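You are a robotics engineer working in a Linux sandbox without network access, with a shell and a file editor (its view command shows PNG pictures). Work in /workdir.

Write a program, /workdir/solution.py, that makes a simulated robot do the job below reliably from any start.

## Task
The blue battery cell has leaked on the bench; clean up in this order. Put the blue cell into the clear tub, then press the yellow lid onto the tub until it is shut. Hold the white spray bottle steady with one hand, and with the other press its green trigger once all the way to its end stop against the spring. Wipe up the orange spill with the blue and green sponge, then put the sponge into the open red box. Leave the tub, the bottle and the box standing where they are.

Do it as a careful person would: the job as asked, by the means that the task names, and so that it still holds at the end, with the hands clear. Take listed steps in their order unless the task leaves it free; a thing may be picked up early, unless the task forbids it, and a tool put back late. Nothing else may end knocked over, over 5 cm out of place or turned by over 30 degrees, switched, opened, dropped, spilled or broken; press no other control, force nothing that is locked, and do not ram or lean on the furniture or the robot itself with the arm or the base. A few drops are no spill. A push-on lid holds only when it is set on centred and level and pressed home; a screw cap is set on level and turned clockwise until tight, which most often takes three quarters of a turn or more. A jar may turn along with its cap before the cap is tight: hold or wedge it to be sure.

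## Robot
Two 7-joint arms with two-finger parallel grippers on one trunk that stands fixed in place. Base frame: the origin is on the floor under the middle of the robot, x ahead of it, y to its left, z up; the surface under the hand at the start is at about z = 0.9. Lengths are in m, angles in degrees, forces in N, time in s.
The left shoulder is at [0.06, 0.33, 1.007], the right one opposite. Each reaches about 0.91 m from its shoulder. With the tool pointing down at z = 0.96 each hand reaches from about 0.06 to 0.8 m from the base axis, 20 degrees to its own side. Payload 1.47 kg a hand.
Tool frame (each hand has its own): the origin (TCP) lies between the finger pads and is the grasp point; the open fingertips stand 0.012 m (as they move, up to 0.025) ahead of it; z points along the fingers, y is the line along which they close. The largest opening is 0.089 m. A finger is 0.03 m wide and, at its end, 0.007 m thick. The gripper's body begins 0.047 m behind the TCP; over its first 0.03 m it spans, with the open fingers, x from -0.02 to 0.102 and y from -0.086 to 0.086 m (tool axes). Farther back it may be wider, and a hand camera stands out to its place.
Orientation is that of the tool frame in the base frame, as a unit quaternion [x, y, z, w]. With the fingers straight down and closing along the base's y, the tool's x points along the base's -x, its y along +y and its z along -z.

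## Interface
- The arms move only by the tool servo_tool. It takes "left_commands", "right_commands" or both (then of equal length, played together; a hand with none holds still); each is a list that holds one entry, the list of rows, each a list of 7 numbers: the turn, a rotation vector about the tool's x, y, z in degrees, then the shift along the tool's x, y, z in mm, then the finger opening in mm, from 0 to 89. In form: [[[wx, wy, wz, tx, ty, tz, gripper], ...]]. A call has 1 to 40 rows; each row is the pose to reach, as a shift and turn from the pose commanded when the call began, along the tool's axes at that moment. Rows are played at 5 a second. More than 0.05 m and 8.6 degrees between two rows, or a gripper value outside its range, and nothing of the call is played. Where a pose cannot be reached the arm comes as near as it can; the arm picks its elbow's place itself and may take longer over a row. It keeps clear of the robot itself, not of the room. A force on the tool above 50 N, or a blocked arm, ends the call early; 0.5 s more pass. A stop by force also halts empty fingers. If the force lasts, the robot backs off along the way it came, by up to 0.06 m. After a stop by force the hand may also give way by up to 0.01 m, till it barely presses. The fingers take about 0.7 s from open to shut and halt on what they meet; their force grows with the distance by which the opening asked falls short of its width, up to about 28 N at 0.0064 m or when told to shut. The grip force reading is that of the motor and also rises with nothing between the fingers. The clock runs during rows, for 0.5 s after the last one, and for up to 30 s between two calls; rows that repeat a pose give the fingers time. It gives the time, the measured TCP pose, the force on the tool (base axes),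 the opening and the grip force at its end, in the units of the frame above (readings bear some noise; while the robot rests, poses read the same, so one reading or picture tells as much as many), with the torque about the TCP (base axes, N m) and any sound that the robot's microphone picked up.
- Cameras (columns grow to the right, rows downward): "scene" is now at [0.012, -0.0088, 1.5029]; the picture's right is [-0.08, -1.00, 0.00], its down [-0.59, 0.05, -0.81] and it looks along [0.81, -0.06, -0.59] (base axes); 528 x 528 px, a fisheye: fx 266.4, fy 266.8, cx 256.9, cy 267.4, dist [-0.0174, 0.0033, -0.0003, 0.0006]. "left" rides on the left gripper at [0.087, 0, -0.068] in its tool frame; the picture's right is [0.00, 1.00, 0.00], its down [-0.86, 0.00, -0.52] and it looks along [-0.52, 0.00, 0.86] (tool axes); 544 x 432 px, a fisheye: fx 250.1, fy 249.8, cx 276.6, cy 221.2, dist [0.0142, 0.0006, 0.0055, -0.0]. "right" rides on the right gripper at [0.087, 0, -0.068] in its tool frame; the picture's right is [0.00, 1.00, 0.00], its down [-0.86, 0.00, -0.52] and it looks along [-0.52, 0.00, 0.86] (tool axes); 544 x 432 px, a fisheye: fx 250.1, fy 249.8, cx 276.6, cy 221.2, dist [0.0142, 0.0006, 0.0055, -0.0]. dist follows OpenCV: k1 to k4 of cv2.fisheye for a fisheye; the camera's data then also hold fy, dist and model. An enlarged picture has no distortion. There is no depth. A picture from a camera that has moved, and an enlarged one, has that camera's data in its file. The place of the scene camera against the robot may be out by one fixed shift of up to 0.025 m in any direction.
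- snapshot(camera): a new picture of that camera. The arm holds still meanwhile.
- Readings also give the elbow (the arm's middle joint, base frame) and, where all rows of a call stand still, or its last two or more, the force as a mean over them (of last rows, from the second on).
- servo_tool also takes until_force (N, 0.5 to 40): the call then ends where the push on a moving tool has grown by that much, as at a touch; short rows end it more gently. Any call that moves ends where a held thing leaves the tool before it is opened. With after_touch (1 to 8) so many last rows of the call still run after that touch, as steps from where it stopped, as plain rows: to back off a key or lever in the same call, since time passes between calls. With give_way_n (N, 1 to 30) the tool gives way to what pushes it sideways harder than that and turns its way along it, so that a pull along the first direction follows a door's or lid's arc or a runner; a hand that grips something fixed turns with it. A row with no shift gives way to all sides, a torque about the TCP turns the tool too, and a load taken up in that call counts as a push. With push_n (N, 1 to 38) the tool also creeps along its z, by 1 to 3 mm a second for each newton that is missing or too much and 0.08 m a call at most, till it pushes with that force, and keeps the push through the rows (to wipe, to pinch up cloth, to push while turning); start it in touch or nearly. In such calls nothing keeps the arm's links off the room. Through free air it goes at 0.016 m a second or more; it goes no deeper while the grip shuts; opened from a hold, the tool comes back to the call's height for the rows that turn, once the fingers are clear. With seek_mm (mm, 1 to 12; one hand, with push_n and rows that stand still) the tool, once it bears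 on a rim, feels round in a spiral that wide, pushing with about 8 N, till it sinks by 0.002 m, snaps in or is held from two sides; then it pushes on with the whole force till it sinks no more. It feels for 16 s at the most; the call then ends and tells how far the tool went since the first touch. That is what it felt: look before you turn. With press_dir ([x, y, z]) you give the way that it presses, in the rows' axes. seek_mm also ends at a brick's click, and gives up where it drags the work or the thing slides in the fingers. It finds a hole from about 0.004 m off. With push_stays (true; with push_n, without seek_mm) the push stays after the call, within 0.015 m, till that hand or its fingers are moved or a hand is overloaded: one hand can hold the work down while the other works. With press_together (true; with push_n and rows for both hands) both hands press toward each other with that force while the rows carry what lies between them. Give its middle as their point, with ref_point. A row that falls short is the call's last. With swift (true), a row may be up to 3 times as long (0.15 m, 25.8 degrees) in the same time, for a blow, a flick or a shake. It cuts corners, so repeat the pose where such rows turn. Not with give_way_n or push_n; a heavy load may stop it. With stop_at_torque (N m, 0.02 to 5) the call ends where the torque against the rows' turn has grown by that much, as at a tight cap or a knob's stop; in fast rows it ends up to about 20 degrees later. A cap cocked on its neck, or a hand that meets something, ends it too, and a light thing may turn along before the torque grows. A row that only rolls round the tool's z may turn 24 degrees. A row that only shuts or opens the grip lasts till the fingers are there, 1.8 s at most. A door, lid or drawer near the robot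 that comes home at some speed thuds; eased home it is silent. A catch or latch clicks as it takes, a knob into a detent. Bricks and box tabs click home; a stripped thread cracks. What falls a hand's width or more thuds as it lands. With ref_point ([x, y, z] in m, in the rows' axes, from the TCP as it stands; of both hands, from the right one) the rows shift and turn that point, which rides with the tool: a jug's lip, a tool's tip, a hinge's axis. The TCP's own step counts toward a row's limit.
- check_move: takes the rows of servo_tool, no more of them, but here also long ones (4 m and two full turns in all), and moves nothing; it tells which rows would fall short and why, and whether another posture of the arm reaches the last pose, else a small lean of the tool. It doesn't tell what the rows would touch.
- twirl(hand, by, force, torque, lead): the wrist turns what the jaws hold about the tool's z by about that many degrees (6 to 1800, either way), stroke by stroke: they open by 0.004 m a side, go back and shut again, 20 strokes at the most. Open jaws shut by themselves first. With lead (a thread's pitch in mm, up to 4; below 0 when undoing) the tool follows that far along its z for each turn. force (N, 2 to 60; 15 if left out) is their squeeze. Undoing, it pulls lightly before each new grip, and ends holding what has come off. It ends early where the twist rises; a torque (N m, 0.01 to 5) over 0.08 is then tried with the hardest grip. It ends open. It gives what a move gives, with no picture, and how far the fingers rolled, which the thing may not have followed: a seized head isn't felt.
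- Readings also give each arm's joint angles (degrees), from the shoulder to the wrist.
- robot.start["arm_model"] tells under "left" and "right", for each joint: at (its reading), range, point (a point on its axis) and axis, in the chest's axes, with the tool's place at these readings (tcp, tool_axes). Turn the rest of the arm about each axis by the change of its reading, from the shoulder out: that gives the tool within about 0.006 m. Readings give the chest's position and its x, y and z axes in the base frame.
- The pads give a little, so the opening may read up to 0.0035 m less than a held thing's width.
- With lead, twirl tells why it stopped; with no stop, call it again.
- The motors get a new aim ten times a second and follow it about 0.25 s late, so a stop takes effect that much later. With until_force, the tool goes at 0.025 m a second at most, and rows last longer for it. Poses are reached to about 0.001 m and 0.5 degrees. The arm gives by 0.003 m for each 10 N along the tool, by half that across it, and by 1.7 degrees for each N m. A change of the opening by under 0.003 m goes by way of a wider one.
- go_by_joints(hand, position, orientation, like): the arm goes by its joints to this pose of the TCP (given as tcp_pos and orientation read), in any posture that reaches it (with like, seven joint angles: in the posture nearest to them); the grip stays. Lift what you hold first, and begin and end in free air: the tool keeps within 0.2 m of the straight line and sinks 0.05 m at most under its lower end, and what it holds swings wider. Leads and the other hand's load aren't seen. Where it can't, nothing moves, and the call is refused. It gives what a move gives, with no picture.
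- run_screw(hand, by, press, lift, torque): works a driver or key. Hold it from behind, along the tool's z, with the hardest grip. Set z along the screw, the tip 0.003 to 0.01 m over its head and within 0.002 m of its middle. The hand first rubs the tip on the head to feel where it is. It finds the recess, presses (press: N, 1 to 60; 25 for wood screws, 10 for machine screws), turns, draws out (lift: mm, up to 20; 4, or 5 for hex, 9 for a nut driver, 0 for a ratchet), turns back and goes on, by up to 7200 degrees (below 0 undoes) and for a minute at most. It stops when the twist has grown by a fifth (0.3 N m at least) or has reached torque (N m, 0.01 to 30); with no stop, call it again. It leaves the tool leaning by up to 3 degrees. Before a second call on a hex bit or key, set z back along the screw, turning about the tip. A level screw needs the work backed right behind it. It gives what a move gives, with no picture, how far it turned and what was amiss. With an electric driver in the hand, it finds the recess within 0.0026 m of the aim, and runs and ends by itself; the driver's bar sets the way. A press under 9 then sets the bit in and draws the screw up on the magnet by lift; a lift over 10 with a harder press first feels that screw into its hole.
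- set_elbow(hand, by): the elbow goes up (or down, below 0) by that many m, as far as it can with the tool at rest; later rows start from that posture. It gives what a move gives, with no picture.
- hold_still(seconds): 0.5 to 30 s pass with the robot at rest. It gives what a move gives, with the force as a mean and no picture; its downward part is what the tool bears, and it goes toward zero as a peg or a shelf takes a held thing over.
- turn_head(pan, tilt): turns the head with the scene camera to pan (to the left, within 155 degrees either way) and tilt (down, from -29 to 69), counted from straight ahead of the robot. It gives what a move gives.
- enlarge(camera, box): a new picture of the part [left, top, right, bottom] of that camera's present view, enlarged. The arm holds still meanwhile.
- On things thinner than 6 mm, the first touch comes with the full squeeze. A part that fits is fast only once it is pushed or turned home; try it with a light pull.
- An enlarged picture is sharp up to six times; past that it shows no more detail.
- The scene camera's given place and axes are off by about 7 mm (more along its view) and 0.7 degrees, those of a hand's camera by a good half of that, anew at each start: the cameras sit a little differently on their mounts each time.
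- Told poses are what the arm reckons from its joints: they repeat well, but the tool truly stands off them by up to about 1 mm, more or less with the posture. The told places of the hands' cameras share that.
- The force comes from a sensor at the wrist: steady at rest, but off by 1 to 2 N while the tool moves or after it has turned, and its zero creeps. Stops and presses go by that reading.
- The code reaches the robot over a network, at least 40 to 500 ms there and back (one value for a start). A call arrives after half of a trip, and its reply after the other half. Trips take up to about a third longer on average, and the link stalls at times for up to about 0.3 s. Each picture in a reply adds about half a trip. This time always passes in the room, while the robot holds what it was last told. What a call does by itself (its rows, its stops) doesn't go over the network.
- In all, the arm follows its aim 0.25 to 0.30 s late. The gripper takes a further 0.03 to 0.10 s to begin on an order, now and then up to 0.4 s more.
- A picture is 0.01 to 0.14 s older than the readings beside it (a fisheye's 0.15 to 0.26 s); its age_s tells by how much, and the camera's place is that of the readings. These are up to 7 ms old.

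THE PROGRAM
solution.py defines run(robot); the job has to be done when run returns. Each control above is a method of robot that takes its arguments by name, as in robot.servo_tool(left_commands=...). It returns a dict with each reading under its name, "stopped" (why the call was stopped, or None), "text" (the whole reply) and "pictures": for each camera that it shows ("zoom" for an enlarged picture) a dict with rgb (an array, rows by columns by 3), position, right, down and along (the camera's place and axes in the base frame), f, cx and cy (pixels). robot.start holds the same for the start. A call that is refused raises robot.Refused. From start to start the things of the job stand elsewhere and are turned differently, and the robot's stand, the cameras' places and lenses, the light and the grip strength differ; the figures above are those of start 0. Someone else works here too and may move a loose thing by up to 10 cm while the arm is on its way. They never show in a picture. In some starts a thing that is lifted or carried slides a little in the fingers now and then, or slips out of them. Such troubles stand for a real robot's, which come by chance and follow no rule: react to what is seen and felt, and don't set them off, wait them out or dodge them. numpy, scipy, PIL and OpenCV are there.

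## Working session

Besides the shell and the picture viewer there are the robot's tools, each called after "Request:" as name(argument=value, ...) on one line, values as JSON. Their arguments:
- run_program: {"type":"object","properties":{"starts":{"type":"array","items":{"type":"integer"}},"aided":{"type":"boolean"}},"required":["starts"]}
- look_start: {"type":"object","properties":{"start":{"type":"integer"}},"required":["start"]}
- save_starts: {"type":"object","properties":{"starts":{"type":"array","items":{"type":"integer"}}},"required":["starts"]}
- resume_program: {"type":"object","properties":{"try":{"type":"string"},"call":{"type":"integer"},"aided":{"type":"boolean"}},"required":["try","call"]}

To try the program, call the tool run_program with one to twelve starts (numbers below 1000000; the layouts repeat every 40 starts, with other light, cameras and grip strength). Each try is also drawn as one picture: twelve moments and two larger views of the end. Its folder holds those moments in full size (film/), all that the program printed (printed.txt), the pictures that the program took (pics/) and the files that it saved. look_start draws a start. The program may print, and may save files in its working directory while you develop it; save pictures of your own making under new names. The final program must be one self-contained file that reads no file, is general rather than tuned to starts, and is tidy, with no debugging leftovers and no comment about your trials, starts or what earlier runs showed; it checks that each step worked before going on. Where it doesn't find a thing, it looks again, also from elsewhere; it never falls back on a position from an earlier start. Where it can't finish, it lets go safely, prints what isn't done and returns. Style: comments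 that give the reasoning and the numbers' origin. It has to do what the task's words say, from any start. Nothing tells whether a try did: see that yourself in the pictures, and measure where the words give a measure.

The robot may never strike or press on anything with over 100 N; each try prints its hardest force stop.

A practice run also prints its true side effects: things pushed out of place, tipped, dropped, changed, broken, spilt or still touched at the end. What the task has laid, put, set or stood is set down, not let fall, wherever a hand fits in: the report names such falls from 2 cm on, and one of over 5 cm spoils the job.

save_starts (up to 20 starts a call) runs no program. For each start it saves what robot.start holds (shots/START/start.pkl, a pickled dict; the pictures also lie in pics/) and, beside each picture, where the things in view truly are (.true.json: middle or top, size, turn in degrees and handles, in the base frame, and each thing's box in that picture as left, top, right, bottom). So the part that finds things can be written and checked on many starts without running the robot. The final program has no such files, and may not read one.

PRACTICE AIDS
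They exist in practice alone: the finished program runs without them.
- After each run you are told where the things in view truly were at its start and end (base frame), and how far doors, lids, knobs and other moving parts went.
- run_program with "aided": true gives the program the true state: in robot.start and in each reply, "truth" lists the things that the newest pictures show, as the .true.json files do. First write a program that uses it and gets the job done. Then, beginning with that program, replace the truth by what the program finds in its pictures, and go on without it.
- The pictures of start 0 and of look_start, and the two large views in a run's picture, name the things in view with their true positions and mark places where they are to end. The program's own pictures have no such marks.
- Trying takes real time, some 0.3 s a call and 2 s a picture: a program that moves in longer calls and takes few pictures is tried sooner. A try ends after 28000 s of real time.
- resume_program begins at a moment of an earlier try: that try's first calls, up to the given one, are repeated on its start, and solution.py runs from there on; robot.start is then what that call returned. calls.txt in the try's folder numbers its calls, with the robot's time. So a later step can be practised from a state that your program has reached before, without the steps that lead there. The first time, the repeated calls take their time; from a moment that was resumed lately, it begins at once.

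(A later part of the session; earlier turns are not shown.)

```bash
cd /workdir; cat src/p00_head.py src/p10_geom.py src/p20_world.py
```

```text
"""Clean up after a leaked battery cell: tub the cell, shut the tub, spray, wipe, bin the sponge."""
import copy

import cv2
import numpy as np
from scipy import ndimage
from scipy.optimize import least_squares
from scipy.sparse.csgraph import dijkstra
from scipy.spatial.distance import cdist
from scipy.spatial.transform import Rotation


class Trouble(Exception):
    """A step did not go as planned; the message says what was seen or felt."""


class Refusal(Trouble):
    """The robot refused a call, and nothing moved."""


# ---------------------------------------------------------------- geometry

UP = np.array([0.0, 0.0, 1.0])
HANDS = ("left", "right")
OTHER = {"left": "right", "right": "left"}


def unit(v):
    v = np.asarray(v, float)
    return v / np.linalg.norm(v, axis=-1, keepdims=True)


def heading(az):
    """Level unit vector at an azimuth in degrees."""
    a = np.radians(az)
    return np.stack([np.cos(a), np.sin(a), 0.0 * a], -1)


def azimuth(v):
    v = np.asarray(v, float)
    return np.degrees(np.arctan2(v[..., 1], v[..., 0]))


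def wrap(deg, period=360.0):
    return (deg + period / 2) % period - period / 2


def at_height(p, z):
    return np.array([p[0], p[1], z])


def turn(axis, deg):
    """Rotation matrices about axis 0, 1 or 2, for one angle or an array of them."""
    a = np.radians(np.asarray(deg, float))
    i, j = (axis + 1) % 3, (axis + 2) % 3
    R = np.zeros(a.shape + (3, 3))
    R[..., axis, axis] = 1
    R[..., i, i] = R[..., j, j] = np.cos(a)
    R[..., j, i] = np.sin(a)
    R[..., i, j] = -np.sin(a)
    return R


def tool(az, tilt=0.0, roll=0.0):
    """Tool axes with the fingers leaning from straight down toward az. At roll 0 they close
    level and the camera hangs on the near, lower side; at roll 180 it rides on top."""
    return turn(2, az) @ turn(1, 180.0 - np.asarray(tilt, float)) @ turn(2, roll)


def apply(R, v):
    return np.einsum("...ij,...j->...i", R, v)


def grid(*axes):
    """Every combination of the given values, as one flat array per axis."""
    return [g.ravel() for g in np.meshgrid(*[np.asarray(a, float) for a in axes], indexing="ij")]


# ---------------------------------------------------------------- the arms

# The fingertips swing on 55 mm links: 12 mm ahead of the TCP when open, 25 mm at most.
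def tip_ahead(opening):
    return -0.030 + np.sqrt(0.055 ** 2 - (opening / 2 - 0.009) ** 2)


class Arm:
    """Kinematics of one arm, taken from the robot's own arm model. Joint angles are in degrees.
    Joints 1, 3, 5 and 7 roll about the stretched arm, joints 2, 4 and 6 bend it."""

    def __init__(self, model, chest):
        points, axes = np.array(model["point"]), unit(model["axis"])
        tcp = np.array(model["tcp"])
        for i, angle in enumerate(model["at"]):      # undo the readings: the arm stands straight up
            R = Rotation.from_rotvec(-angle * axes[i], degrees=True).as_matrix()
            points[i + 1:] = (points[i + 1:] - points[i]) @ R.T + points[i]
            axes[i + 1:] = axes[i + 1:] @ R.T
            tcp = R @ (tcp - points[i]) + points[i]
        self.shoulder = points[0] + chest
        self.sign = np.sign(axes.sum(1))
        self.upper, self.fore = points[3] - points[0], points[5] - points[3]
        self.wrist = tcp - points[5]
        self.low, self.high = np.array(model["range"]).T

    def frames(self, q):
        """Places and axes of the upper arm, the forearm, the wrist and the tool."""
        q = np.asarray(q, float) * self.sign
        R3 = turn(2, q[..., 0]) @ turn(1, q[..., 1]) @ turn(2, q[..., 2])
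        elbow = self.shoulder + R3 @ self.upper
        R4 = R3 @ turn(1, q[..., 3])
        wrist = elbow + R4 @ self.fore
        R6 = R4 @ turn(2, q[..., 4]) @ turn(1, q[..., 5])
        return [(self.shoulder + 0 * elbow, R3), (elbow, R4), (wrist, R6),
                (wrist + R6 @ self.wrist, R6 @ turn(2, q[..., 6] + 180))]

    def pose(self, q):
        return self.frames(q)[3]

    def solve(self, p, R, q7, bend, flip):
        """Joint angles (NaN where there are none) for TCP poses. Joint 7 fixes the elbow's
        place; bend and flip (+1 or -1) pick the branch at the wrist and at the shoulder."""
        R6 = R @ turn(2, -self.sign[6] * q7 - 180)
        reach = p - R6 @ self.wrist - self.shoulder
        a, b = np.linalg.norm(self.upper), np.linalg.norm(self.fore)
        straight = np.arctan2(self.upper[0], self.upper[2]) - np.arctan2(self.fore[0], self.fore[2])
        with np.errstate(invalid="ignore"):
            q4 = np.degrees(straight + np.arccos(((reach ** 2).sum(-1) - a * a - b * b) / (2 * a * b)))
            v4 = turn(1, -q4) @ self.upper + self.fore
            v6 = apply(np.swapaxes(R6, -1, -2), reach)
            q6 = np.degrees(bend * np.arccos(v4[..., 2] / np.hypot(v6[..., 0], v6[..., 2]))
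                            - np.arctan2(v6[..., 0], v6[..., 2]))
        q5 = azimuth(v4) - azimuth(apply(turn(1, q6), v6))
        R3 = R6 @ turn(1, -q6) @ turn(2, -q5) @ turn(1, -q4)
        q1 = np.degrees(np.arctan2(flip * R3[..., 1, 2], flip * R3[..., 0, 2]))
        q2 = flip * np.degrees(np.arccos(np.clip(R3[..., 2, 2], -1, 1)))
        q3 = np.degrees(np.arctan2(flip * R3[..., 2, 1], -flip * R3[..., 2, 0]))
        q = np.stack([q1, q2, q3, q4, q5, q6, self.sign[6] * q7 + 0 * q1], -1) * self.sign
        return wrap(q - 90.0 * (np.arange(7) == 3)) + 90.0 * (np.arange(7) == 3)

    def spare_reach(self, p, R):
        """How much farther the wrist could go, with joint 7 turned to the best, before the arm is nearly straight."""
        line = p - self.wrist[2] * R[..., 2] - self.shoulder
        along = (line * R[..., 2]).sum(-1)
        beside = np.linalg.norm(np.cross(line, R[..., 2]), axis=-1) - abs(self.wrist[0])
        return np.linalg.norm(self.upper) + np.linalg.norm(self.fore) - 0.007 - np.hypot(along, beside)

    def slack(self, q):
        """Degrees left to the nearest joint end; -1 where there is no solution."""
        return np.nan_to_num(np.minimum(q - self.low, self.high - q).min(-1), nan=-1.0)

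    def follow(self, q, p, R):
        """The postures that least joint motion takes from q to the nearby poses p, R, as the
        servo does, and the miss in m (a radian counts as 0.3 m)."""
        q = np.array(q, float)
        for step in range(7):
            f = self.frames(q)
            miss = np.concatenate([p - f[3][0], 0.3 * Rotation.from_matrix(
                R @ np.swapaxes(f[3][1], -1, -2)).as_rotvec()], -1)
            if step == 6 or np.abs(miss).max() < 2e-4:
                return q, np.linalg.norm(miss, axis=-1)
            axes = np.stack([UP + 0 * f[0][0], turn(2, q[..., 0] * self.sign[0])[..., 1], f[0][1][..., 2],
                             f[1][1][..., 1], f[1][1][..., 2], f[2][1][..., 1], f[2][1][..., 2]], -2)
            axes = axes * self.sign[:, None]
            arms = f[3][0][..., None, :] - np.stack([f[i][0] for i in (0, 0, 0, 1, 2, 2, 3)], -2)
            J = np.concatenate([np.cross(axes, arms), 0.3 * axes], -1)
            gram = np.swapaxes(J, -1, -2) @ J + 2e-5 * np.eye(6)
            q += np.clip(np.degrees((J @ np.linalg.solve(gram, miss[..., None]))[..., 0]), -20, 20)

# ---------------------------------------------------------------- room for the arms

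def hand_spheres(opening):
    """Spheres (x, y, z, radius) that cover the hand, in tool axes, the finger plates first. The
    body and the camera get 5 mm to spare; the fingers and the block on the body's back get none,
    since they have to come close to things."""
    tip, y = tip_ahead(opening), opening / 2
    knuckle = np.arcsin((y - 0.009) / 0.055) + 0.49      # its corner swings 28 degrees outside the link
    plates = [(0.0115, y + 0.0035, tip - 0.0035, 0.0035), (0.0105, y + 0.0045, tip - 0.018, 0.005),
              (0.0105, y + 0.0045, tip - 0.033, 0.005)]
    links = [(0.010, y + 0.010, tip - 0.048, 0.008), (0.006, y + 0.019, tip - 0.064, 0.011)]
    sides = [(0, y + 0.009, tip - 0.036, 0.007), (0, 0.035 + 0.044 * np.sin(knuckle), 0.044 * np.cos(knuckle) - 0.091, 0.014),
             (0, 0.046, -0.074, 0.018), (0, 0.030, -0.070, 0.027), (0, 0.021, -0.103, 0.038),
             (-0.044, 0.007, -0.091, 0.018), (-0.044, 0.007, -0.107, 0.018)]
    middle = [(0, 0, -0.070, 0.027), (0, 0, -0.140, 0.049), (0, 0, -0.185, 0.052),
              (0.092, 0, -0.079, 0.026), (0.062, 0, -0.106, 0.016)]
    return np.array([(a * x, b * y, z, r) for x, y, z, r in plates + links for a in (1, -1) for b in (1, -1)]
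                    + [(x, b * y, z, r) for x, y, z, r in sides for b in (1, -1)] + middle)


# Spheres round the upper arm, the forearm and the wrist, fitted to their outlines plus 1 cm.
LINK_SPHERES = [np.array([(0, 0, 0, 0.115), (0, 0, 0.10, 0.11), (0, 0, 0.20, 0.07)]),
                np.array([(0, -0.005, 0, 0.082), (0, 0.072, 0, 0.072), (-0.04, 0.08, 0.065, 0.06), (-0.0775, 0.05, 0.115, 0.072),
                          (-0.0775, 0, 0.13, 0.07), (-0.0775, 0, 0.20, 0.064), (-0.0775, 0, 0.27, 0.07)]),
                np.array([(0, 0, 0, 0.072), (0, 0.055, 0, 0.066), (-0.076, 0, -0.003, 0.068)])]
# Close to the shoulder room may be scarce, so the upper arm's root has tighter ones as well.
ROOT_SPHERES = np.array([(0, side * y, z, 0.058) for y, z in ((0.055, 0), (0.05, 0.06), (0.025, 0.12)) for side in (1, -1)])
NO_LOAD = np.zeros((0, 4))


def placed(spheres, p, R):
    """Spheres given in a frame, as (..., n, 4) in the base frame."""
    centres = p[..., None, :] + spheres[:, :3] @ np.swapaxes(R, -1, -2)
    return np.concatenate([centres, np.broadcast_to(spheres[:, 3:], centres.shape[:-1] + (1,))], -1)


def gap(a, b):
    """Least distance between two sets of spheres."""
    p, q = a[..., :3], b[..., :3]
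    square = (p * p).sum(-1)[..., :, None] + (q * q).sum(-1)[..., None, :] - 2 * p @ np.swapaxes(q, -1, -2)
    return (np.sqrt(np.abs(square)) - a[..., :, None, 3] - b[..., None, :, 3]).min((-1, -2))


class Solid:
    """A block with rounded upright edges (so also a cylinder); with a wall it is a tube."""

    def __init__(self, centre, axes, half, corner=0.0, wall=0.0):
        self.centre, self.axes, self.half = np.asarray(centre, float), axes, np.asarray(half, float)
        self.corner, self.wall = corner, wall

    def distance(self, P):
        q = np.abs((P - self.centre) @ self.axes) - self.half
        x, y, z = q[..., 0] + self.corner, q[..., 1] + self.corner, q[..., 2]
        side = np.hypot(np.maximum(x, 0), np.maximum(y, 0)) + np.minimum(np.maximum(x, y), 0) - self.corner
        if self.wall:
            side = np.abs(side + self.wall / 2) - self.wall / 2
        return np.hypot(np.maximum(side, 0), np.maximum(z, 0)) + np.minimum(np.maximum(side, z), 0)

    def moved(self, p, R=np.eye(3)):
        return Solid(p + R @ self.centre, R @ self.axes, self.half, self.corner, self.wall)

    def outline(self):
        """Points round the lower and the upper face."""
        way = heading(np.arange(7.5, 360, 15) if self.corner else np.arange(45, 360, 90))
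        rim = np.sign(way) * (self.half - self.corner) + self.corner * way
        return self.centre + np.vstack([rim - self.half[2] * UP, rim + self.half[2] * UP]) @ self.axes.T


def block(x, y, z, corner=0.0, wall=0.0):
    """A solid from its extents; a single number stands for that much to either side."""
    low, high = np.array([(-e, e) if np.isscalar(e) else e for e in (x, y, z)]).T
    return Solid((low + high) / 2, np.eye(3), (high - low) / 2, corner, wall)


def drum(radius, z, wall=0.0):
    return block(radius, radius, z, radius, wall)


class Planner:
    """Finds postures and ways that keep clear of the named obstacles and of the robot itself."""

    def __init__(self, rig):
        self.rig = rig
        self.obstacles = {}
        self.random = np.random.default_rng(0)
        # The head and its pole, the unseen room behind, the plate that carries the arms, and their feet.
        self.trunk = [drum(0.07, (1.43, 1.6)), drum(0.045, (0, 1.6)), block((-2, -0.32), 2, (0, 3)), block(0.16, 0.45, (0, 0.76))]
        self.trunk += [drum(0.07, (-1, 0.05)).moved(arm.shoulder) for arm in rig.arms.values()]

    def room(self, spheres, skip=(), more=()):
        """Least distance from the spheres to the obstacles."""
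        solids = [s for name, group in self.obstacles.items() if name not in skip for s in group]
        sets = spheres.reshape(-1, *spheres.shape[-2:])
        middle = sets[..., :3].mean(1)
        size = (np.linalg.norm(sets[..., :3] - middle[:, None], axis=-1) + sets[..., 3]).max(1)
        room = np.ones(len(sets))
        for solid in solids + list(more):
            d = solid.distance(middle) - size      # beyond 5 cm this bound will do
            near = d < np.minimum(room, 0.05)
            d[near] = (solid.distance(sets[near, :, :3]) - sets[near, :, 3]).min(1)
            room = np.minimum(room, d)
        return room.reshape(spheres.shape[:-2])

    def body(self, hand, q, opening, load=NO_LOAD):
        """Spheres of the three links and of the hand with its load."""
        frames = self.rig.arms[hand].frames(q)
        return ([placed(s, *f) for s, f in zip(LINK_SPHERES, frames)]
                + [placed(np.vstack([hand_spheres(opening), load]), *frames[3])])

    def standing(self, hand):
        """Spheres of an arm as it stands now."""
        return np.concatenate(self.body(hand, self.rig.joints(hand), self.rig.opening[hand]))

    def apart(self, hand, a, b):
        """How far any part of an arm stands in one posture from its place in another."""
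        spheres = np.concatenate(self.body(hand, np.array([a, b]), 0.0), -2)
        return np.linalg.norm(spheres[0] - spheres[1], axis=-1).max()

    def hand_room(self, p, R, opening, load=NO_LOAD, skip=(), other=None):
        """Room round a hand. skip names what its fingers and its load may touch or, if it holds
        the word "carried", what goes along with the hand and so does not count at all."""
        own = hand_spheres(opening)
        near, rest = placed(np.vstack([own[:12], load]), p, R), placed(own[12:], p, R)
        d = np.minimum(self.room(near, skip, self.trunk), self.room(rest, skip if "carried" in skip else (), self.trunk))
        return d if other is None else np.minimum(d, gap(np.concatenate([near, rest], -2), other))

    def arm_room(self, hand, q, other):
        upper, fore, wrist, fist = self.body(hand, q, 0.089)
        fist = fist[..., -13:, :]
        links = np.concatenate([fore, wrist], -2)
        d = np.minimum(self.room(upper[..., 2:, :], (), self.trunk[:2]), self.room(links, (), self.trunk))
        arm = self.rig.arms[hand]      # its root moves little, so half the room will do there
        d = np.minimum(d, 2 * self.room(placed(ROOT_SPHERES, arm.shoulder, turn(2, q[..., 0] * arm.sign[0]) @ turn(1, q[..., 1] * arm.sign[1]))))
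        if other is not None:
            d = np.minimum(d, gap(np.concatenate([upper, links], -2), other))
        # The spheres are generous, so the arm may come 15 mm into its own.
        folded = np.minimum(gap(np.concatenate([wrist, fist], -2), upper), gap(fist, fore[..., :-1, :]))
        return np.minimum(d, folded + 0.015)

    def snagged(self, hand, q):
        """Counts the times that this arm has met something unseen in much the same posture:
        fully with its elbow and wrist in the same places, not at all with one of them 12 cm off."""
        frames = self.rig.arms[hand].frames
        return sum(np.maximum(0, 1 - np.max([np.linalg.norm(frames(q)[k][0] - frames(snag)[k][0], axis=-1) for k in (1, 2)], 0) / 0.12)
                   for snag in self.rig.snags[hand])

    def postures(self, hand, p, R):
        """All postures, 12 degrees of joint 7 apart, for each of the poses: pose index, angles."""
        q7, bend, flip = grid(np.arange(-162, 163, 12), (-1, 1), (-1, 1))
        arm = self.rig.arms[hand]
        q = arm.solve(p[:, None], R[:, None], q7, bend, flip)
        index, branch = np.nonzero(arm.slack(q) > 6)
        return index, q[index, branch]

    def strain(self, hand, q, room):
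        """How awkward a posture is: little room, a joint near its end, a straight or low elbow, a
        wrist that is straight or bent the unusual way, a snag."""
        arm = self.rig.arms[hand]
        return (np.maximum(0, 1 - room / 0.04) ** 2 + np.maximum(0, 1 - arm.slack(q) / 30) ** 2
                + np.maximum(0, 1 - (q[..., 3] - 23) / 25) ** 2 + np.clip(1 - q[..., 5] / 35, 0, 1.2)
                + 6 * np.maximum(0, 1.18 - arm.frames(q)[1][0][..., 2]) + 2 * self.snagged(hand, q))

    def reach(self, hand, poses, opening, cost=0.0, load=NO_LOAD, skip=(), other="standing", keep=4, tries=250):
        """Picks among candidates, each a short run of straight moves. poses lists the run's
        (places, axes), the hardest to reach first. Gives (cost, candidate, postures along the
        run) for the best few."""
        arm = self.rig.arms[hand]
        other = self.standing(OTHER[hand]) if isinstance(other, str) else other
        count = max(max(np.size(p) // 3, np.size(R) // 9) for p, R in poses)
        poses = [(np.broadcast_to(p, (count, 3)), np.broadcast_to(R, (count, 3, 3))) for p, R in poses]
        cost = np.broadcast_to(cost, count).astype(float)
        alive, room = np.nonzero(np.isfinite(cost))[0], np.ones(count)
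        between = [(p + s * (q - p), R) for (p, R), (q, _) in zip(poses, poses[1:])
                   for s in np.linspace(0, 1, min(int(np.linalg.norm(q - p, axis=1).max() / 0.025), 5) + 2)[1:-1]]
        for p, R in poses + between:
            alive = alive[arm.spare_reach(p[alive], R[alive]) > -0.005]
            room[alive] = np.minimum(room[alive], self.hand_room(p[alive], R[alive], opening, load, skip, other))
            alive = alive[room[alive] > 0]
        cost += np.maximum(0, 1 - room / 0.02) ** 2
        alive = alive[np.argsort(cost[alive], kind="stable")]
        found = []
        for chunk in np.split(alive, range(tries, len(alive), tries)):
            if len(chunk) and (len(found) < keep or cost[chunk[0]] < found[0][0] - 0.6):
                found += self._runs(hand, [(p[chunk], R[chunk]) for p, R in poses], cost[chunk], chunk, other, keep)
                found.sort(key=lambda f: f[0])
        return found[:keep]

    def _runs(self, hand, poses, cost, names, other, keep):
        arm = self.rig.arms[hand]
        index, q = self.postures(hand, *poses[0])
        if not len(q):
            return []
        room = self.arm_room(hand, q, other)
        travel = np.linalg.norm(q - self.rig.joints(hand), axis=-1) / 500
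        rank = np.where(room > 0, cost[index] + travel + self.strain(hand, q, room), np.inf)
        best = np.argsort(rank)[:400 + 4 * keep]
        best = best[np.isfinite(rank[best])]
        index, q, travel = index[best], q[best], travel[best]
        worst, run = self.strain(hand, q, room[best]), [q]
        for (p0, R0), (p1, R1) in zip(poses, poses[1:]):
            if not len(q):
                return []
            steps = int(np.linalg.norm(p1 - p0, axis=-1).max() / 0.06) + 1
            swing = Rotation.from_matrix(np.swapaxes(R0[index], -1, -2) @ R1[index]).as_rotvec()
            for s in np.arange(1, steps + 1) / steps:
                before = q
                q, miss = arm.follow(q, (p0 + s * (p1 - p0))[index], R0[index] @ Rotation.from_rotvec(s * swing).as_matrix())
                room = self.arm_room(hand, q, other)
                fine = (miss < 5e-4) & (room > 0) & (arm.slack(q) > 4) & (np.abs(q - before).max(-1) < 45)
                worst = np.where(fine, np.maximum(worst, self.strain(hand, q, room)), np.inf)
            run.append(q)
        total, found = cost[index] + travel + worst, {}
        for i in np.argsort(total):
            if np.isfinite(total[i]) and len(found) < keep:      # one posture of each kind per candidate
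                kind = (index[i], *(q[i, [0, 4, 5]] // (120, 180, 180)))
                found.setdefault(kind, (total[i], names[index[i]], [q[i] for q in run]))
        return list(found.values())

    def way(self, hand, goal, load, bench, hubs):
        """Postures between which the joints can go straight to the goal; None if there is no way.
        A load stays over the bench if it can, since what falls to the floor is out of reach."""
        arm, opening = self.rig.arms[hand], self.rig.opening[hand]
        other, ends = self.standing(OTHER[hand]), np.array([self.rig.joints(hand), goal])
        tips, axes = arm.pose(ends)

        def room(q):
            p, R = arm.pose(q)
            d = np.minimum(self.hand_room(p, R, opening, load, (), other), self.arm_room(hand, q, other))
            d = np.minimum(d, np.where(self.snagged(hand, q) > 0.4, 0.009, 1))      # only the last resort leads past a snag
            return np.minimum(d, bench.inside(p + R @ load[:, :3].mean(0)) / 3) if len(load) and bench and margin > 0.01 else d

        def free(q):      # near the ends there need be no more room than the ends have
            p = arm.pose(q)[0]
            wanted = (end_room + 0.1 * np.linalg.norm(p[..., None, :] - tips, axis=-1)).min(-1) - 0.003
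            return (room(q) > np.minimum(wanted, margin)) & (arm.slack(q) > min(5, *arm.slack(ends) - 1)) & (p[..., 0] > -0.05)

        margin = 0.02
        end_room = room(ends)
        if shortest(ends, free):
            return [goal]
        # Raised and drawn-back copies of both ends are the likeliest stops; the rest is random.
        shifts = [0.06 * UP, 0.14 * UP, 0.25 * UP, -0.07 * axes[:, :, 2], 0.1 * (UP - axes[:, :, 2])]
        eased = np.vstack([arm.follow(ends, tips + shift, axes)[0] for shift in shifts] + hubs)

        def scatter(count, spread):
            pairs, share = eased[self.random.integers(len(eased), size=(2, count))], self.random.random((count, 1))
            q = np.vstack([eased, share * pairs[0] + (1 - share) * pairs[1] + self.random.normal(0, spread, (count, 7))])
            return q[(arm.slack(q) > 5) & (arm.frames(q)[1][0][:, 2] > 1.1)]      # with the elbow well up

        for spread, margin in ((15, 0.02), (35, 0.015)):
            stops = scatter(400, spread)
            found = shortest(np.vstack([ends, stops[room(stops) > margin][:130]]), free)
            if found:
                return found
        margin = 0.008
        return shortest(np.vstack([ends, *thread(ends, free, lambda: scatter(80, 50), self.random)]), free)


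def joint_distance(a, b):
    """Between all postures of a and of b; the joints near the hand count for less."""
    return cdist(*(q * [1, 1, 1, 1, 0.6, 0.6, 0.4] for q in (a, b)))


def shortest(nodes, free):
    """The shortest chain of postures from the first node to the second; a leg is checked only when it is wanted."""
    length, checked = joint_distance(nodes, nodes) + 25, set()
    for _ in range(350 if len(nodes) > 40 else len(nodes) ** 2):
        total, before = dijkstra(length, indices=0, return_predecessors=True)
        if not np.isfinite(total[1]):
            break
        chain = [1]
        while chain[0] != 0:
            chain.insert(0, before[chain[0]])
        for a, b in zip(chain, chain[1:]):
            if (a, b) not in checked and not free(np.linspace(nodes[a], nodes[b], int(np.abs(nodes[a] - nodes[b]).max() / 2.5) + 3)).all():
                length[a, b] = length[b, a] = 0      # no edge
                break
            checked.add((a, b))
        else:
            return list(nodes[chain[1:]])
    return None


def thread(ends, free, aims, random):
    """For tight places: two trees grow from the ends, toward the aims, toward each other and at random,
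    in legs of up to 30 degrees. Gives the postures on the way along which they meet, if they do."""
    trees, parents = [ends[:1], ends[1:]], [[-1], [-1]]
    for turn_ in range(120):
        own, far = turn_ % 2, 1 - turn_ % 2
        near = trees[own][random.integers(len(trees[own]), size=30)] + random.normal(0, 15, (30, 7))
        goals = np.vstack([aims(), near, trees[far][joint_distance(trees[far], trees[own]).min(1).argsort()[:10]]])
        stems = joint_distance(goals, trees[own]).argmin(1)
        legs = goals - trees[own][stems]
        share = np.minimum(1, 30 / (np.abs(legs).max(1, keepdims=True) + 1e-9))
        line = trees[own][stems] + np.linspace(0, 1, 13)[1:, None, None] * share * legs
        length = free(line).cumprod(0).sum(0)
        grown = np.nonzero(length > 1)[0]
        trees[own] = np.vstack([trees[own], line[length[grown] - 1, grown]])
        parents[own] += list(stems[grown])
        distance = joint_distance(*trees)
        if distance.min() < 1e-6:
            chain = []
            for tree, parent, i in zip(trees, parents, np.unravel_index(distance.argmin(), distance.shape)):
                while i > 0:
                    chain.append(tree[i])
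                    i = parent[i]
            return chain[1:]
    return []
```

```bash
cd /workdir; cat src/p30_rig.py src/p60_job.py
```

```text
# ---------------------------------------------------------------- driving the robot

class Rig:
    """The robot's controls, in base-frame poses, with the latest readings."""

    def __init__(self, robot):
        self.robot, self.state = robot, robot.start
        chest = np.array(robot.start["chest position"])
        self.arms = {h: Arm(robot.start["arm_model"][h], chest) for h in HANDS}
        self.opening = {h: min(0.089, robot.start[h + "_grip_width"]) for h in HANDS}
        self.aim = {h: self.pose(h) for h in HANDS}      # rows count from the commanded pose
        self.snapped = False      # whether the microphone has picked up a snap
        self.snags = {h: [] for h in HANDS}      # postures in which an arm was blocked

    def call(self, name, **arguments):
        try:
            reply = getattr(self.robot, name)(**arguments)
        except self.robot.Refused as refusal:
            raise Refusal(f"{name} was refused: {refusal}") from None
        if "left_tcp_pos" in reply:
            self.state = reply
        self.snapped |= "snap" in reply.get("text", "")
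        for hand in HANDS:
            if f"({hand} hand): the arm was blocked" in (reply.get("stopped") or ""):
                self.snags[hand].append(self.joints(hand))
        return reply

    def pose(self, hand):
        return (np.array(self.state[hand + "_tcp_pos"]),
                Rotation.from_quat(self.state[hand + "_orientation"]).as_matrix())

    def joints(self, hand):
        return np.array(self.state[hand + "_joint angles"])

    def force(self, hand):
        return np.array(self.state[hand + "_force"])

    def width(self, hand):
        return self.state[hand + "_grip_width"]

    def rows(self, poses, **options):
        """Plays up to 40 poses (place, axes, opening) per hand; tells why the call was stopped, if it was."""
        for hand, run in poses.items():
            p0, R0 = self.aim[hand]
            options[hand + "_commands"] = [[[*Rotation.from_matrix(R0.T @ R).as_rotvec(degrees=True).tolist(),
                                             *(1000 * R0.T @ (p - p0)).tolist(), float(np.clip(1000 * g, 0, 89))] for p, R, g in run]]
        reply = self.call("servo_tool", **options)
        for hand, run in poses.items():
            self.opening[hand] = run[-1][2]
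            # After a stop or a row that fell short the robot counts from where the hand is.
            self.aim[hand] = self.pose(hand) if reply["stopped"] or "out of reach" in reply["text"] else run[-1][:2]
        return reply["stopped"]

    def glide(self, hand, *stops, opening=None, speed=0.15, rest=0, **options):
        """Straight moves through places or (place, axes), at five rows a second."""
        p0, R0 = self.aim[hand]
        opening = self.opening[hand] if opening is None else opening
        poses = []
        for stop in stops:
            p1, R1 = stop if isinstance(stop, tuple) else (stop, R0)
            swing = Rotation.from_matrix(R0.T @ R1).as_rotvec()
            n = int(max(np.linalg.norm(p1 - p0) * 5 / speed, np.degrees(np.linalg.norm(swing)) / 7)) + 1
            poses += [(p0 + s * (p1 - p0), R0 @ Rotation.from_rotvec(s * swing).as_matrix(), opening)
                      for s in np.arange(1, n + 1) / n]
            p0, R0 = p1, R1
        poses += [(p0, R0, opening)] * rest
        for first in range(0, len(poses), 40):
            stopped = self.rows({hand: poses[first:first + 40]}, **options)
            if stopped:
                return stopped
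        return None

    def move(self, hand, *stops, **options):
        """A glide that is expected to meet nothing."""
        stopped = self.glide(hand, *stops, **options)
        if stopped:
            raise Trouble(stopped)

    def fingers(self, hand, opening):
        """Sets the opening and waits for the fingers; gives the width that they came to."""
        self.rows({hand: [(*self.aim[hand], opening)]})
        return self.width(hand)

    def settle(self, hand, q):
        """Takes up a nearby posture that leaves the tool where it is, if the robot will."""
        p, R = self.arms[hand].pose(q)
        try:
            stopped = self.call("go_by_joints", hand=hand, position=p.tolist(), like=q.tolist(),
                                orientation=Rotation.from_matrix(R).as_quat().tolist())["stopped"]
        except Refusal:
            return
        self.aim[hand] = self.pose(hand)
        if stopped:
            raise Trouble(stopped)

# ---------------------------------------------------------------- looking, going, picking, putting

CAMERA = np.array([0.087, 0.0, -0.068])     # a hand's camera in its tool axes
OPEN = 0.089
# The least match that counts as a find: about two thirds of what each thing gets in plain sight.
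ENOUGH = {"box": 0.55, "lid": 0.55, "sponge": 0.5, "bottle": 0.42, "cell": 0.4, "tub": 0.22}


class Things(dict):
    def __missing__(self, name):
        raise Trouble(f"the {name} has not been found")


class Job:
    """What the robot knows of the bench, and the moves that all steps share."""

    def __init__(self, robot):
        self.rig = Rig(robot)
        self.plan = Planner(self.rig)
        self.mount = {hand: np.zeros(3) for hand in HANDS}
        self.things, self.bench, self.spill = Things(), None, None
        self.lost = set()      # things that have slipped away or are not where they were
        self.rounds, self.low_side, self.lid_up = 0, 0.0, 1
        self.sprayed, self.bottle_home, self.holds_tried = False, None, []
        self.held = dict.fromkeys(HANDS)      # per hand: the thing, in tool axes
        self.rest = {}
        # Till the bench has been seen, the hands stay over anything as tall as the bottle.
        self.plan.obstacles["bench"] = [block((0.2, 2), 2, (0, BENCH + 0.28))]

    def note(self, thing):
        self.things[thing.name] = thing
        self.plan.obstacles[thing.name] = thing.solids()
        self.lost.discard(thing.name)

    def load(self, hand):
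        return self.held[hand].filling() if self.held[hand] else NO_LOAD

    def holder(self, name):
        return next((hand for hand in HANDS if self.held[hand] and self.held[hand].name == name), None)

    def holds(self, hand):
        """The cell and the lid keep the fingers apart; the sponge, which gives, shows as 3 to 5 N of grip force."""
        name = self.held[hand].name
        low, high = {"cell": (0.012, 0.024), "lid": (0.004, 0.013), "sponge": (0.008, 0.065)}[name]
        return low < self.rig.width(hand) < high and self.rig.state[hand + "_finger_force"] > 1.0

    def check_hold(self, hand):
        if not self.holds(hand):
            raise Trouble(f"the {self.held[hand].name} is not in the fingers")

    def back_off(self, hand):
        """Takes a hand 6 cm up or back, whichever way has more room, unless it is in the open."""
        arm, (p, R) = self.rig.arms[hand], self.rig.pose(hand)
        ways = unit([UP, -R[:, 2], UP - R[:, 2], UP + unit(arm.shoulder - p)])
        steps = p + np.array([0, 0.02, 0.04, 0.06])[:, None, None] * ways
        room = self.plan.hand_room(steps, np.broadcast_to(R, steps.shape + (3,)), self.rig.opening[hand], self.load(hand))
        if room[0, 0] < 0.03:
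            score = np.minimum(room, 0.04).sum(0) - (arm.spare_reach(steps[-1], R) < 0) * 0.03
            self.rig.glide(hand, steps[-1, score.argmax()], until_force=12)

    def swing(self, hand, goal):
        """Goes to a posture on the joints' straight line; tells whether the arm kept to it. The tool
        goes by rows, since over a distance go_by_joints may pick quite another posture. Rows let
        the elbow drift, so it is put right on the spot before it is 5 cm off or short of room."""
        rig, plan, arm = self.rig, self.plan, self.rig.arms[hand]
        line = np.linspace(rig.joints(hand), goal, int(np.abs(goal - rig.joints(hand)).max() / 5) + 2)[1:]
        other = plan.standing(OTHER[hand])
        while len(line):
            q, count = rig.joints(hand), 0
            for meant in line:
                q = arm.follow(q, *arm.pose(meant))[0]
                room, wanted = plan.arm_room(hand, np.array([q, meant]), other)
                if count and (plan.apart(hand, q, meant) > 0.05 or room < min(wanted, 0.02) - 0.005 or arm.slack(q) < 3):
                    break
                count += 1
            piece = np.vstack([rig.joints(hand), line[:count]])
            stopped = rig.glide(hand, *zip(*arm.pose(piece[1:])), speed=0.24)
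            if stopped:      # back the way that it came, by some 15 degrees
                here = joint_distance(rig.joints(hand)[None], piece).argmin()
                rig.glide(hand, *zip(*arm.pose(piece[max(here - 1, 0)::-1][:3])))
                raise Trouble(stopped)
            meant, line = line[count - 1], line[count:]
            if plan.apart(hand, rig.joints(hand), meant) > 0.02:
                rig.settle(hand, meant)
            if plan.apart(hand, rig.joints(hand), meant) > 0.06 or np.linalg.norm(rig.pose(hand)[0] - arm.pose(meant)[0]) > 0.01:
                rig.aim[hand] = rig.pose(hand)
                return False
        return True

    def go(self, hand, found, what):
        """Goes to the last posture of the first of the found runs to which there is a way; gives
        that run's candidate. Where the arm strays from the way, it is planned anew from there."""
        for _, candidate, postures in found:
            for _ in range(3):
                way = self.plan.way(hand, postures[-1], self.load(hand), self.bench, [run[0] for *_, run in self.parking(hand)])
                if way is None:
                    break
                if all(self.swing(hand, q) for q in way):
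                    return candidate
        raise Trouble(f"the {hand} hand finds no way {what}")

    def parking(self, hand):
        """Postures of an arm drawn back to its own side, out of the other's way."""
        if not self.rest.get(hand):
            side = 1 if hand == "left" else -1
            x, y, az = grid((0.16, 0.22, 0.28), (0.38, 0.44, 0.50), (-30, 0, 30, 60))
            places = np.column_stack([x, side * y, 0 * x + BENCH + 0.42])
            self.rest[hand] = self.plan.reach(hand, [(places, tool(side * az))], OPEN, 3 * (x - y), other=None)
        return self.rest[hand]

    def park(self, hand):
        if not any(self.plan.apart(hand, self.rig.joints(hand), postures[0]) < 0.06 for _, _, postures in self.parking(hand)):
            self.go(hand, self.parking(hand), "to its parking place")

    def alone(self, hand, poses, opening, cost=0.0, keep=1, **options):
        """Plans for one arm as if the other were parked."""
        other = self.plan.body(OTHER[hand], first(self.parking(OTHER[hand]), "parking place")[2][0], OPEN)
        return self.plan.reach(hand, poses, opening, cost, other=np.concatenate(other), keep=keep, **options)

    def nearer(self, p):
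        return min(HANDS, key=lambda hand: np.linalg.norm(p - self.rig.arms[hand].shoulder))

    def view(self, hand):
        """A picture of a hand's camera. Pictures are a quarter of a second old, hence the pause."""
        self.rig.call("hold_still", seconds=0.5)
        picture = self.rig.call("snapshot", camera=hand)["pictures"][hand]
        (p, R), other = self.rig.pose(hand), OTHER[hand]
        return View(picture, (p, R), self.mount[hand]).without(
            *self.plan.body(other, self.rig.joints(other), self.rig.width(other)), *self.plan.body(hand, self.rig.joints(hand), OPEN)[:2],
            placed(np.vstack([sight_spheres(self.rig.width(hand)), self.load(hand) + (0, 0, 0, 0.008)]), p, R))

    def viewpoints(self, hand, target, name, slant, unlike):
        """Tool poses that set the camera 0.22 m from a point of the named thing, their costs, and the
        room that the hand needs. The point lies 20 degrees off the tool's z, or as far from a load;
        the fingers begin at 45. The view should have that slant and differ from those in unlike."""
        az, lean, roll = grid(np.arange(0, 360, 30), (1, 20, 35, 50, 65), np.arange(0, 360, 30))
        sight, load = tool(az, lean, roll), self.load(hand)
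        aside = np.degrees(np.arctan2(CAMERA[0] - load[:, 0] - load[:, 3], load[:, 2] - CAMERA[2]))
        R = sight @ turn(1, np.clip(aside.min(initial=40) - 20, -8, 20))
        line = target - np.linspace(0.03, 0.22, 8)[:, None] * sight[:, None, :, 2]
        hidden = self.plan.room(np.concatenate([line, np.full(line.shape[:2] + (1,), 0.015)], -1),
                                ("bench",) if name == "box" else ("bench", name)) < 0
        cost = ((lean - slant) / 30) ** 2 + 4.0 * hidden
        if name == "bottle":      # from behind, its white head hides the green parts
            cost += 6 * np.maximum(0, heading(az) @ self.things[name].R[:, 0] - 0.3)
        for view in unlike:
            cost += 6 * np.maximum(0, sight[:, :, 2] @ unit(target - view.p) - 0.65)
        # An empty hand gets room to open there.
        return [(line[:, -1] - R @ CAMERA, R)], cost, load if self.held[hand] else hand_spheres(OPEN)[:20] + (0, 0, 0, 0.008)

    def face(self, hand, target, name="", slant=0, unlike=()):
        """A close view of a point, by this hand unless the other one gets a clearly better one."""
        def price(h):
            poses, cost, load = self.viewpoints(h, target, name, slant, unlike)
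            return cheapest(self.alone(h, poses, self.rig.opening[h], cost, load=load))

        own = price(hand)
        if own > 2 and price(OTHER[hand]) < own - 1.5:
            hand = OTHER[hand]
        poses, cost, load = self.viewpoints(hand, target, name, slant, unlike)
        self.park(OTHER[hand])
        self.go(hand, self.plan.reach(hand, poses, self.rig.opening[hand], cost, load), "to a viewpoint")
        return self.view(hand)

    def unmixed(self, name, views):
        """The views less the other things, which may hide the named one or share its colours."""
        others = [self.things[other].filling(0.006) for other in FILLING if other != name and other in self.plan.obstacles]
        return [view.without(*others) for view in views]

    def seek(self, name, views, middle, radius, likely=lambda places: 1.0):
        """A thing as the views show it within that radius, on the bench and not inside anything else; or None."""
        def prior(places):
            free = np.linalg.norm((places - middle)[..., :2], axis=-1) < radius
            if self.bench:
                probes = np.concatenate([places + 0.012 * UP, 0 * places[..., :1]], -1)[..., None, :]
                free &= (self.bench.inside(places) > -0.01) & (self.plan.room(probes, ("bench", "fixtures", "cell", name)) > 0.004)
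            return free * likely(places)

        views = self.unmixed(name, views)
        if name != "tub":
            thing, quality = search(name, views, prior)
        elif radius < 0.2:
            thing, quality = find_tub(views, middle, radius, 0.001, prior)
        else:      # from afar its faint edges show only two thirds as well
            thing, quality = find_tub(views, middle, radius, 0.003, prior)
            quality *= 1.5
        return thing if quality > ENOUGH[name] else None

    def find(self, name, *where):
        """Notes a thing if it is found, and takes it out of the fixtures; tells whether it was found."""
        thing = self.seek(name, *where)
        if thing:
            self.note(thing)
            self.plan.obstacles["fixtures"] = [Fixtures(old.points, [thing]) for old in self.plan.obstacles.get("fixtures", ())]
        return bool(thing)

    def spot(self, name, view):
        """Whether a close view shows a thing within 2 cm of where it was; if so, its place is corrected."""
        before, views = self.things[name], self.unmixed(name, [view])
        if name == "tub":
            thing = self.seek(name, [view], before.p, 0.125)
        else:
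            thing = fit(before, views, freedom_of(before))
            thing = thing if match(thing, views) > ENOUGH[name] else None
        if not thing or np.linalg.norm(thing.p - before.p) > 0.02:
            return False
        if name in ("box", "bottle"):      # one view leaves their places open, so the last three count, if they agree
            joint = fit(before, views + before.views[:2], ON_BENCH)
            thing.views, joint.views = views, views + before.views[:2]
            thing = joint if match(joint, joint.views) > 1.2 * ENOUGH[name] else thing
        self.note(thing)
        return True

    def inspect(self, name, hand=None, slant=0, unlike=()):
        """Looks at a thing from close by, and gives the picture that shows it. Someone may have moved
        it by up to 10 cm; but a new place counts only if two views from different sides agree on it."""
        vain = []
        for _ in range(4):
            target = self.things[name].middle()
            view = self.face(hand or self.nearer(target), target, name, max(slant, 25 * len(vain[:1])), [*unlike, *vain])
            if self.spot(name, view):
                return view
            vain.append(view)
            if len(vain) > 1 and self.find(name, vain[-2:], target, 0.125):
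                vain = []
        self.lost.add(name)
        raise Trouble(f"the {name} is not where it was")

    def approach(self, hand, name, runs, opening, skip):
        """runs(thing) offers runs of poses at a thing, and their costs. Goes to the last pose of
        the best and looks once more from there, since someone may have moved the thing meanwhile;
        gives the run as that look corrects it. If the thing does not show where it was, it is
        inspected anew; if it then turns out to have stayed, it was only hidden."""
        stayed = False
        for _ in range(4):
            self.park(OTHER[hand])
            before = self.things[name]
            poses, cost = runs(before)
            i = self.go(hand, self.plan.reach(hand, poses, opening, cost, self.load(hand), skip), f"to the {name}")
            if not self.spot(name, self.view(hand)) and not stayed:
                self.inspect(name, hand, 50 if name == "bottle" else 20)
                stayed = np.linalg.norm(self.things[name].p - before.p) < 0.01
            elif np.trace(before.R.T @ self.things[name].R) > 2.95:      # turned by under 13 degrees
                return [(p[i], R[i]) for p, R in runs(self.things[name])[0]]
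        raise Trouble(f"the {name} does not stay put")

    def take(self, hand, name, squeeze):
        """Shuts the fingers on a thing and notes how it lies in the hand."""
        thing, (p, R) = self.things[name], self.rig.pose(hand)
        self.rig.fingers(hand, squeeze)
        self.held[hand] = Thing(name, R.T @ (thing.p - p), R.T @ thing.R)
        del self.plan.obstacles[name]

    def let_go(self, hand, opening):
        """Opens the fingers and notes the thing where they leave it."""
        held, (p, R) = self.held[hand], self.rig.pose(hand)
        self.rig.fingers(hand, opening)
        self.held[hand] = None
        self.note(Thing(held.name, p + R @ held.p, R @ held.R))

    def lower(self, hand, p, force=2.0, beyond=0.006):
        """Goes straight down to where the hand or its load should touch; tells whether it did.
        A touch more than 15 mm too early is a mishap."""
        self.rig.move(hand, p + 0.015 * UP, until_force=6, rest=1)
        return bool(self.rig.glide(hand, p - beyond * UP, speed=0.012, until_force=force))


def first(found, what):
    if not found:
        raise Trouble(f"there is no {what}")
    return found[0]


def cheapest(found):
    return found[0][0] if found else np.inf


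def holding(held, p, R):
    """Tool poses that bring a held thing, given in tool axes, to the poses p, R."""
    R = R @ held.R.T
    return p - R @ held.p, R
```

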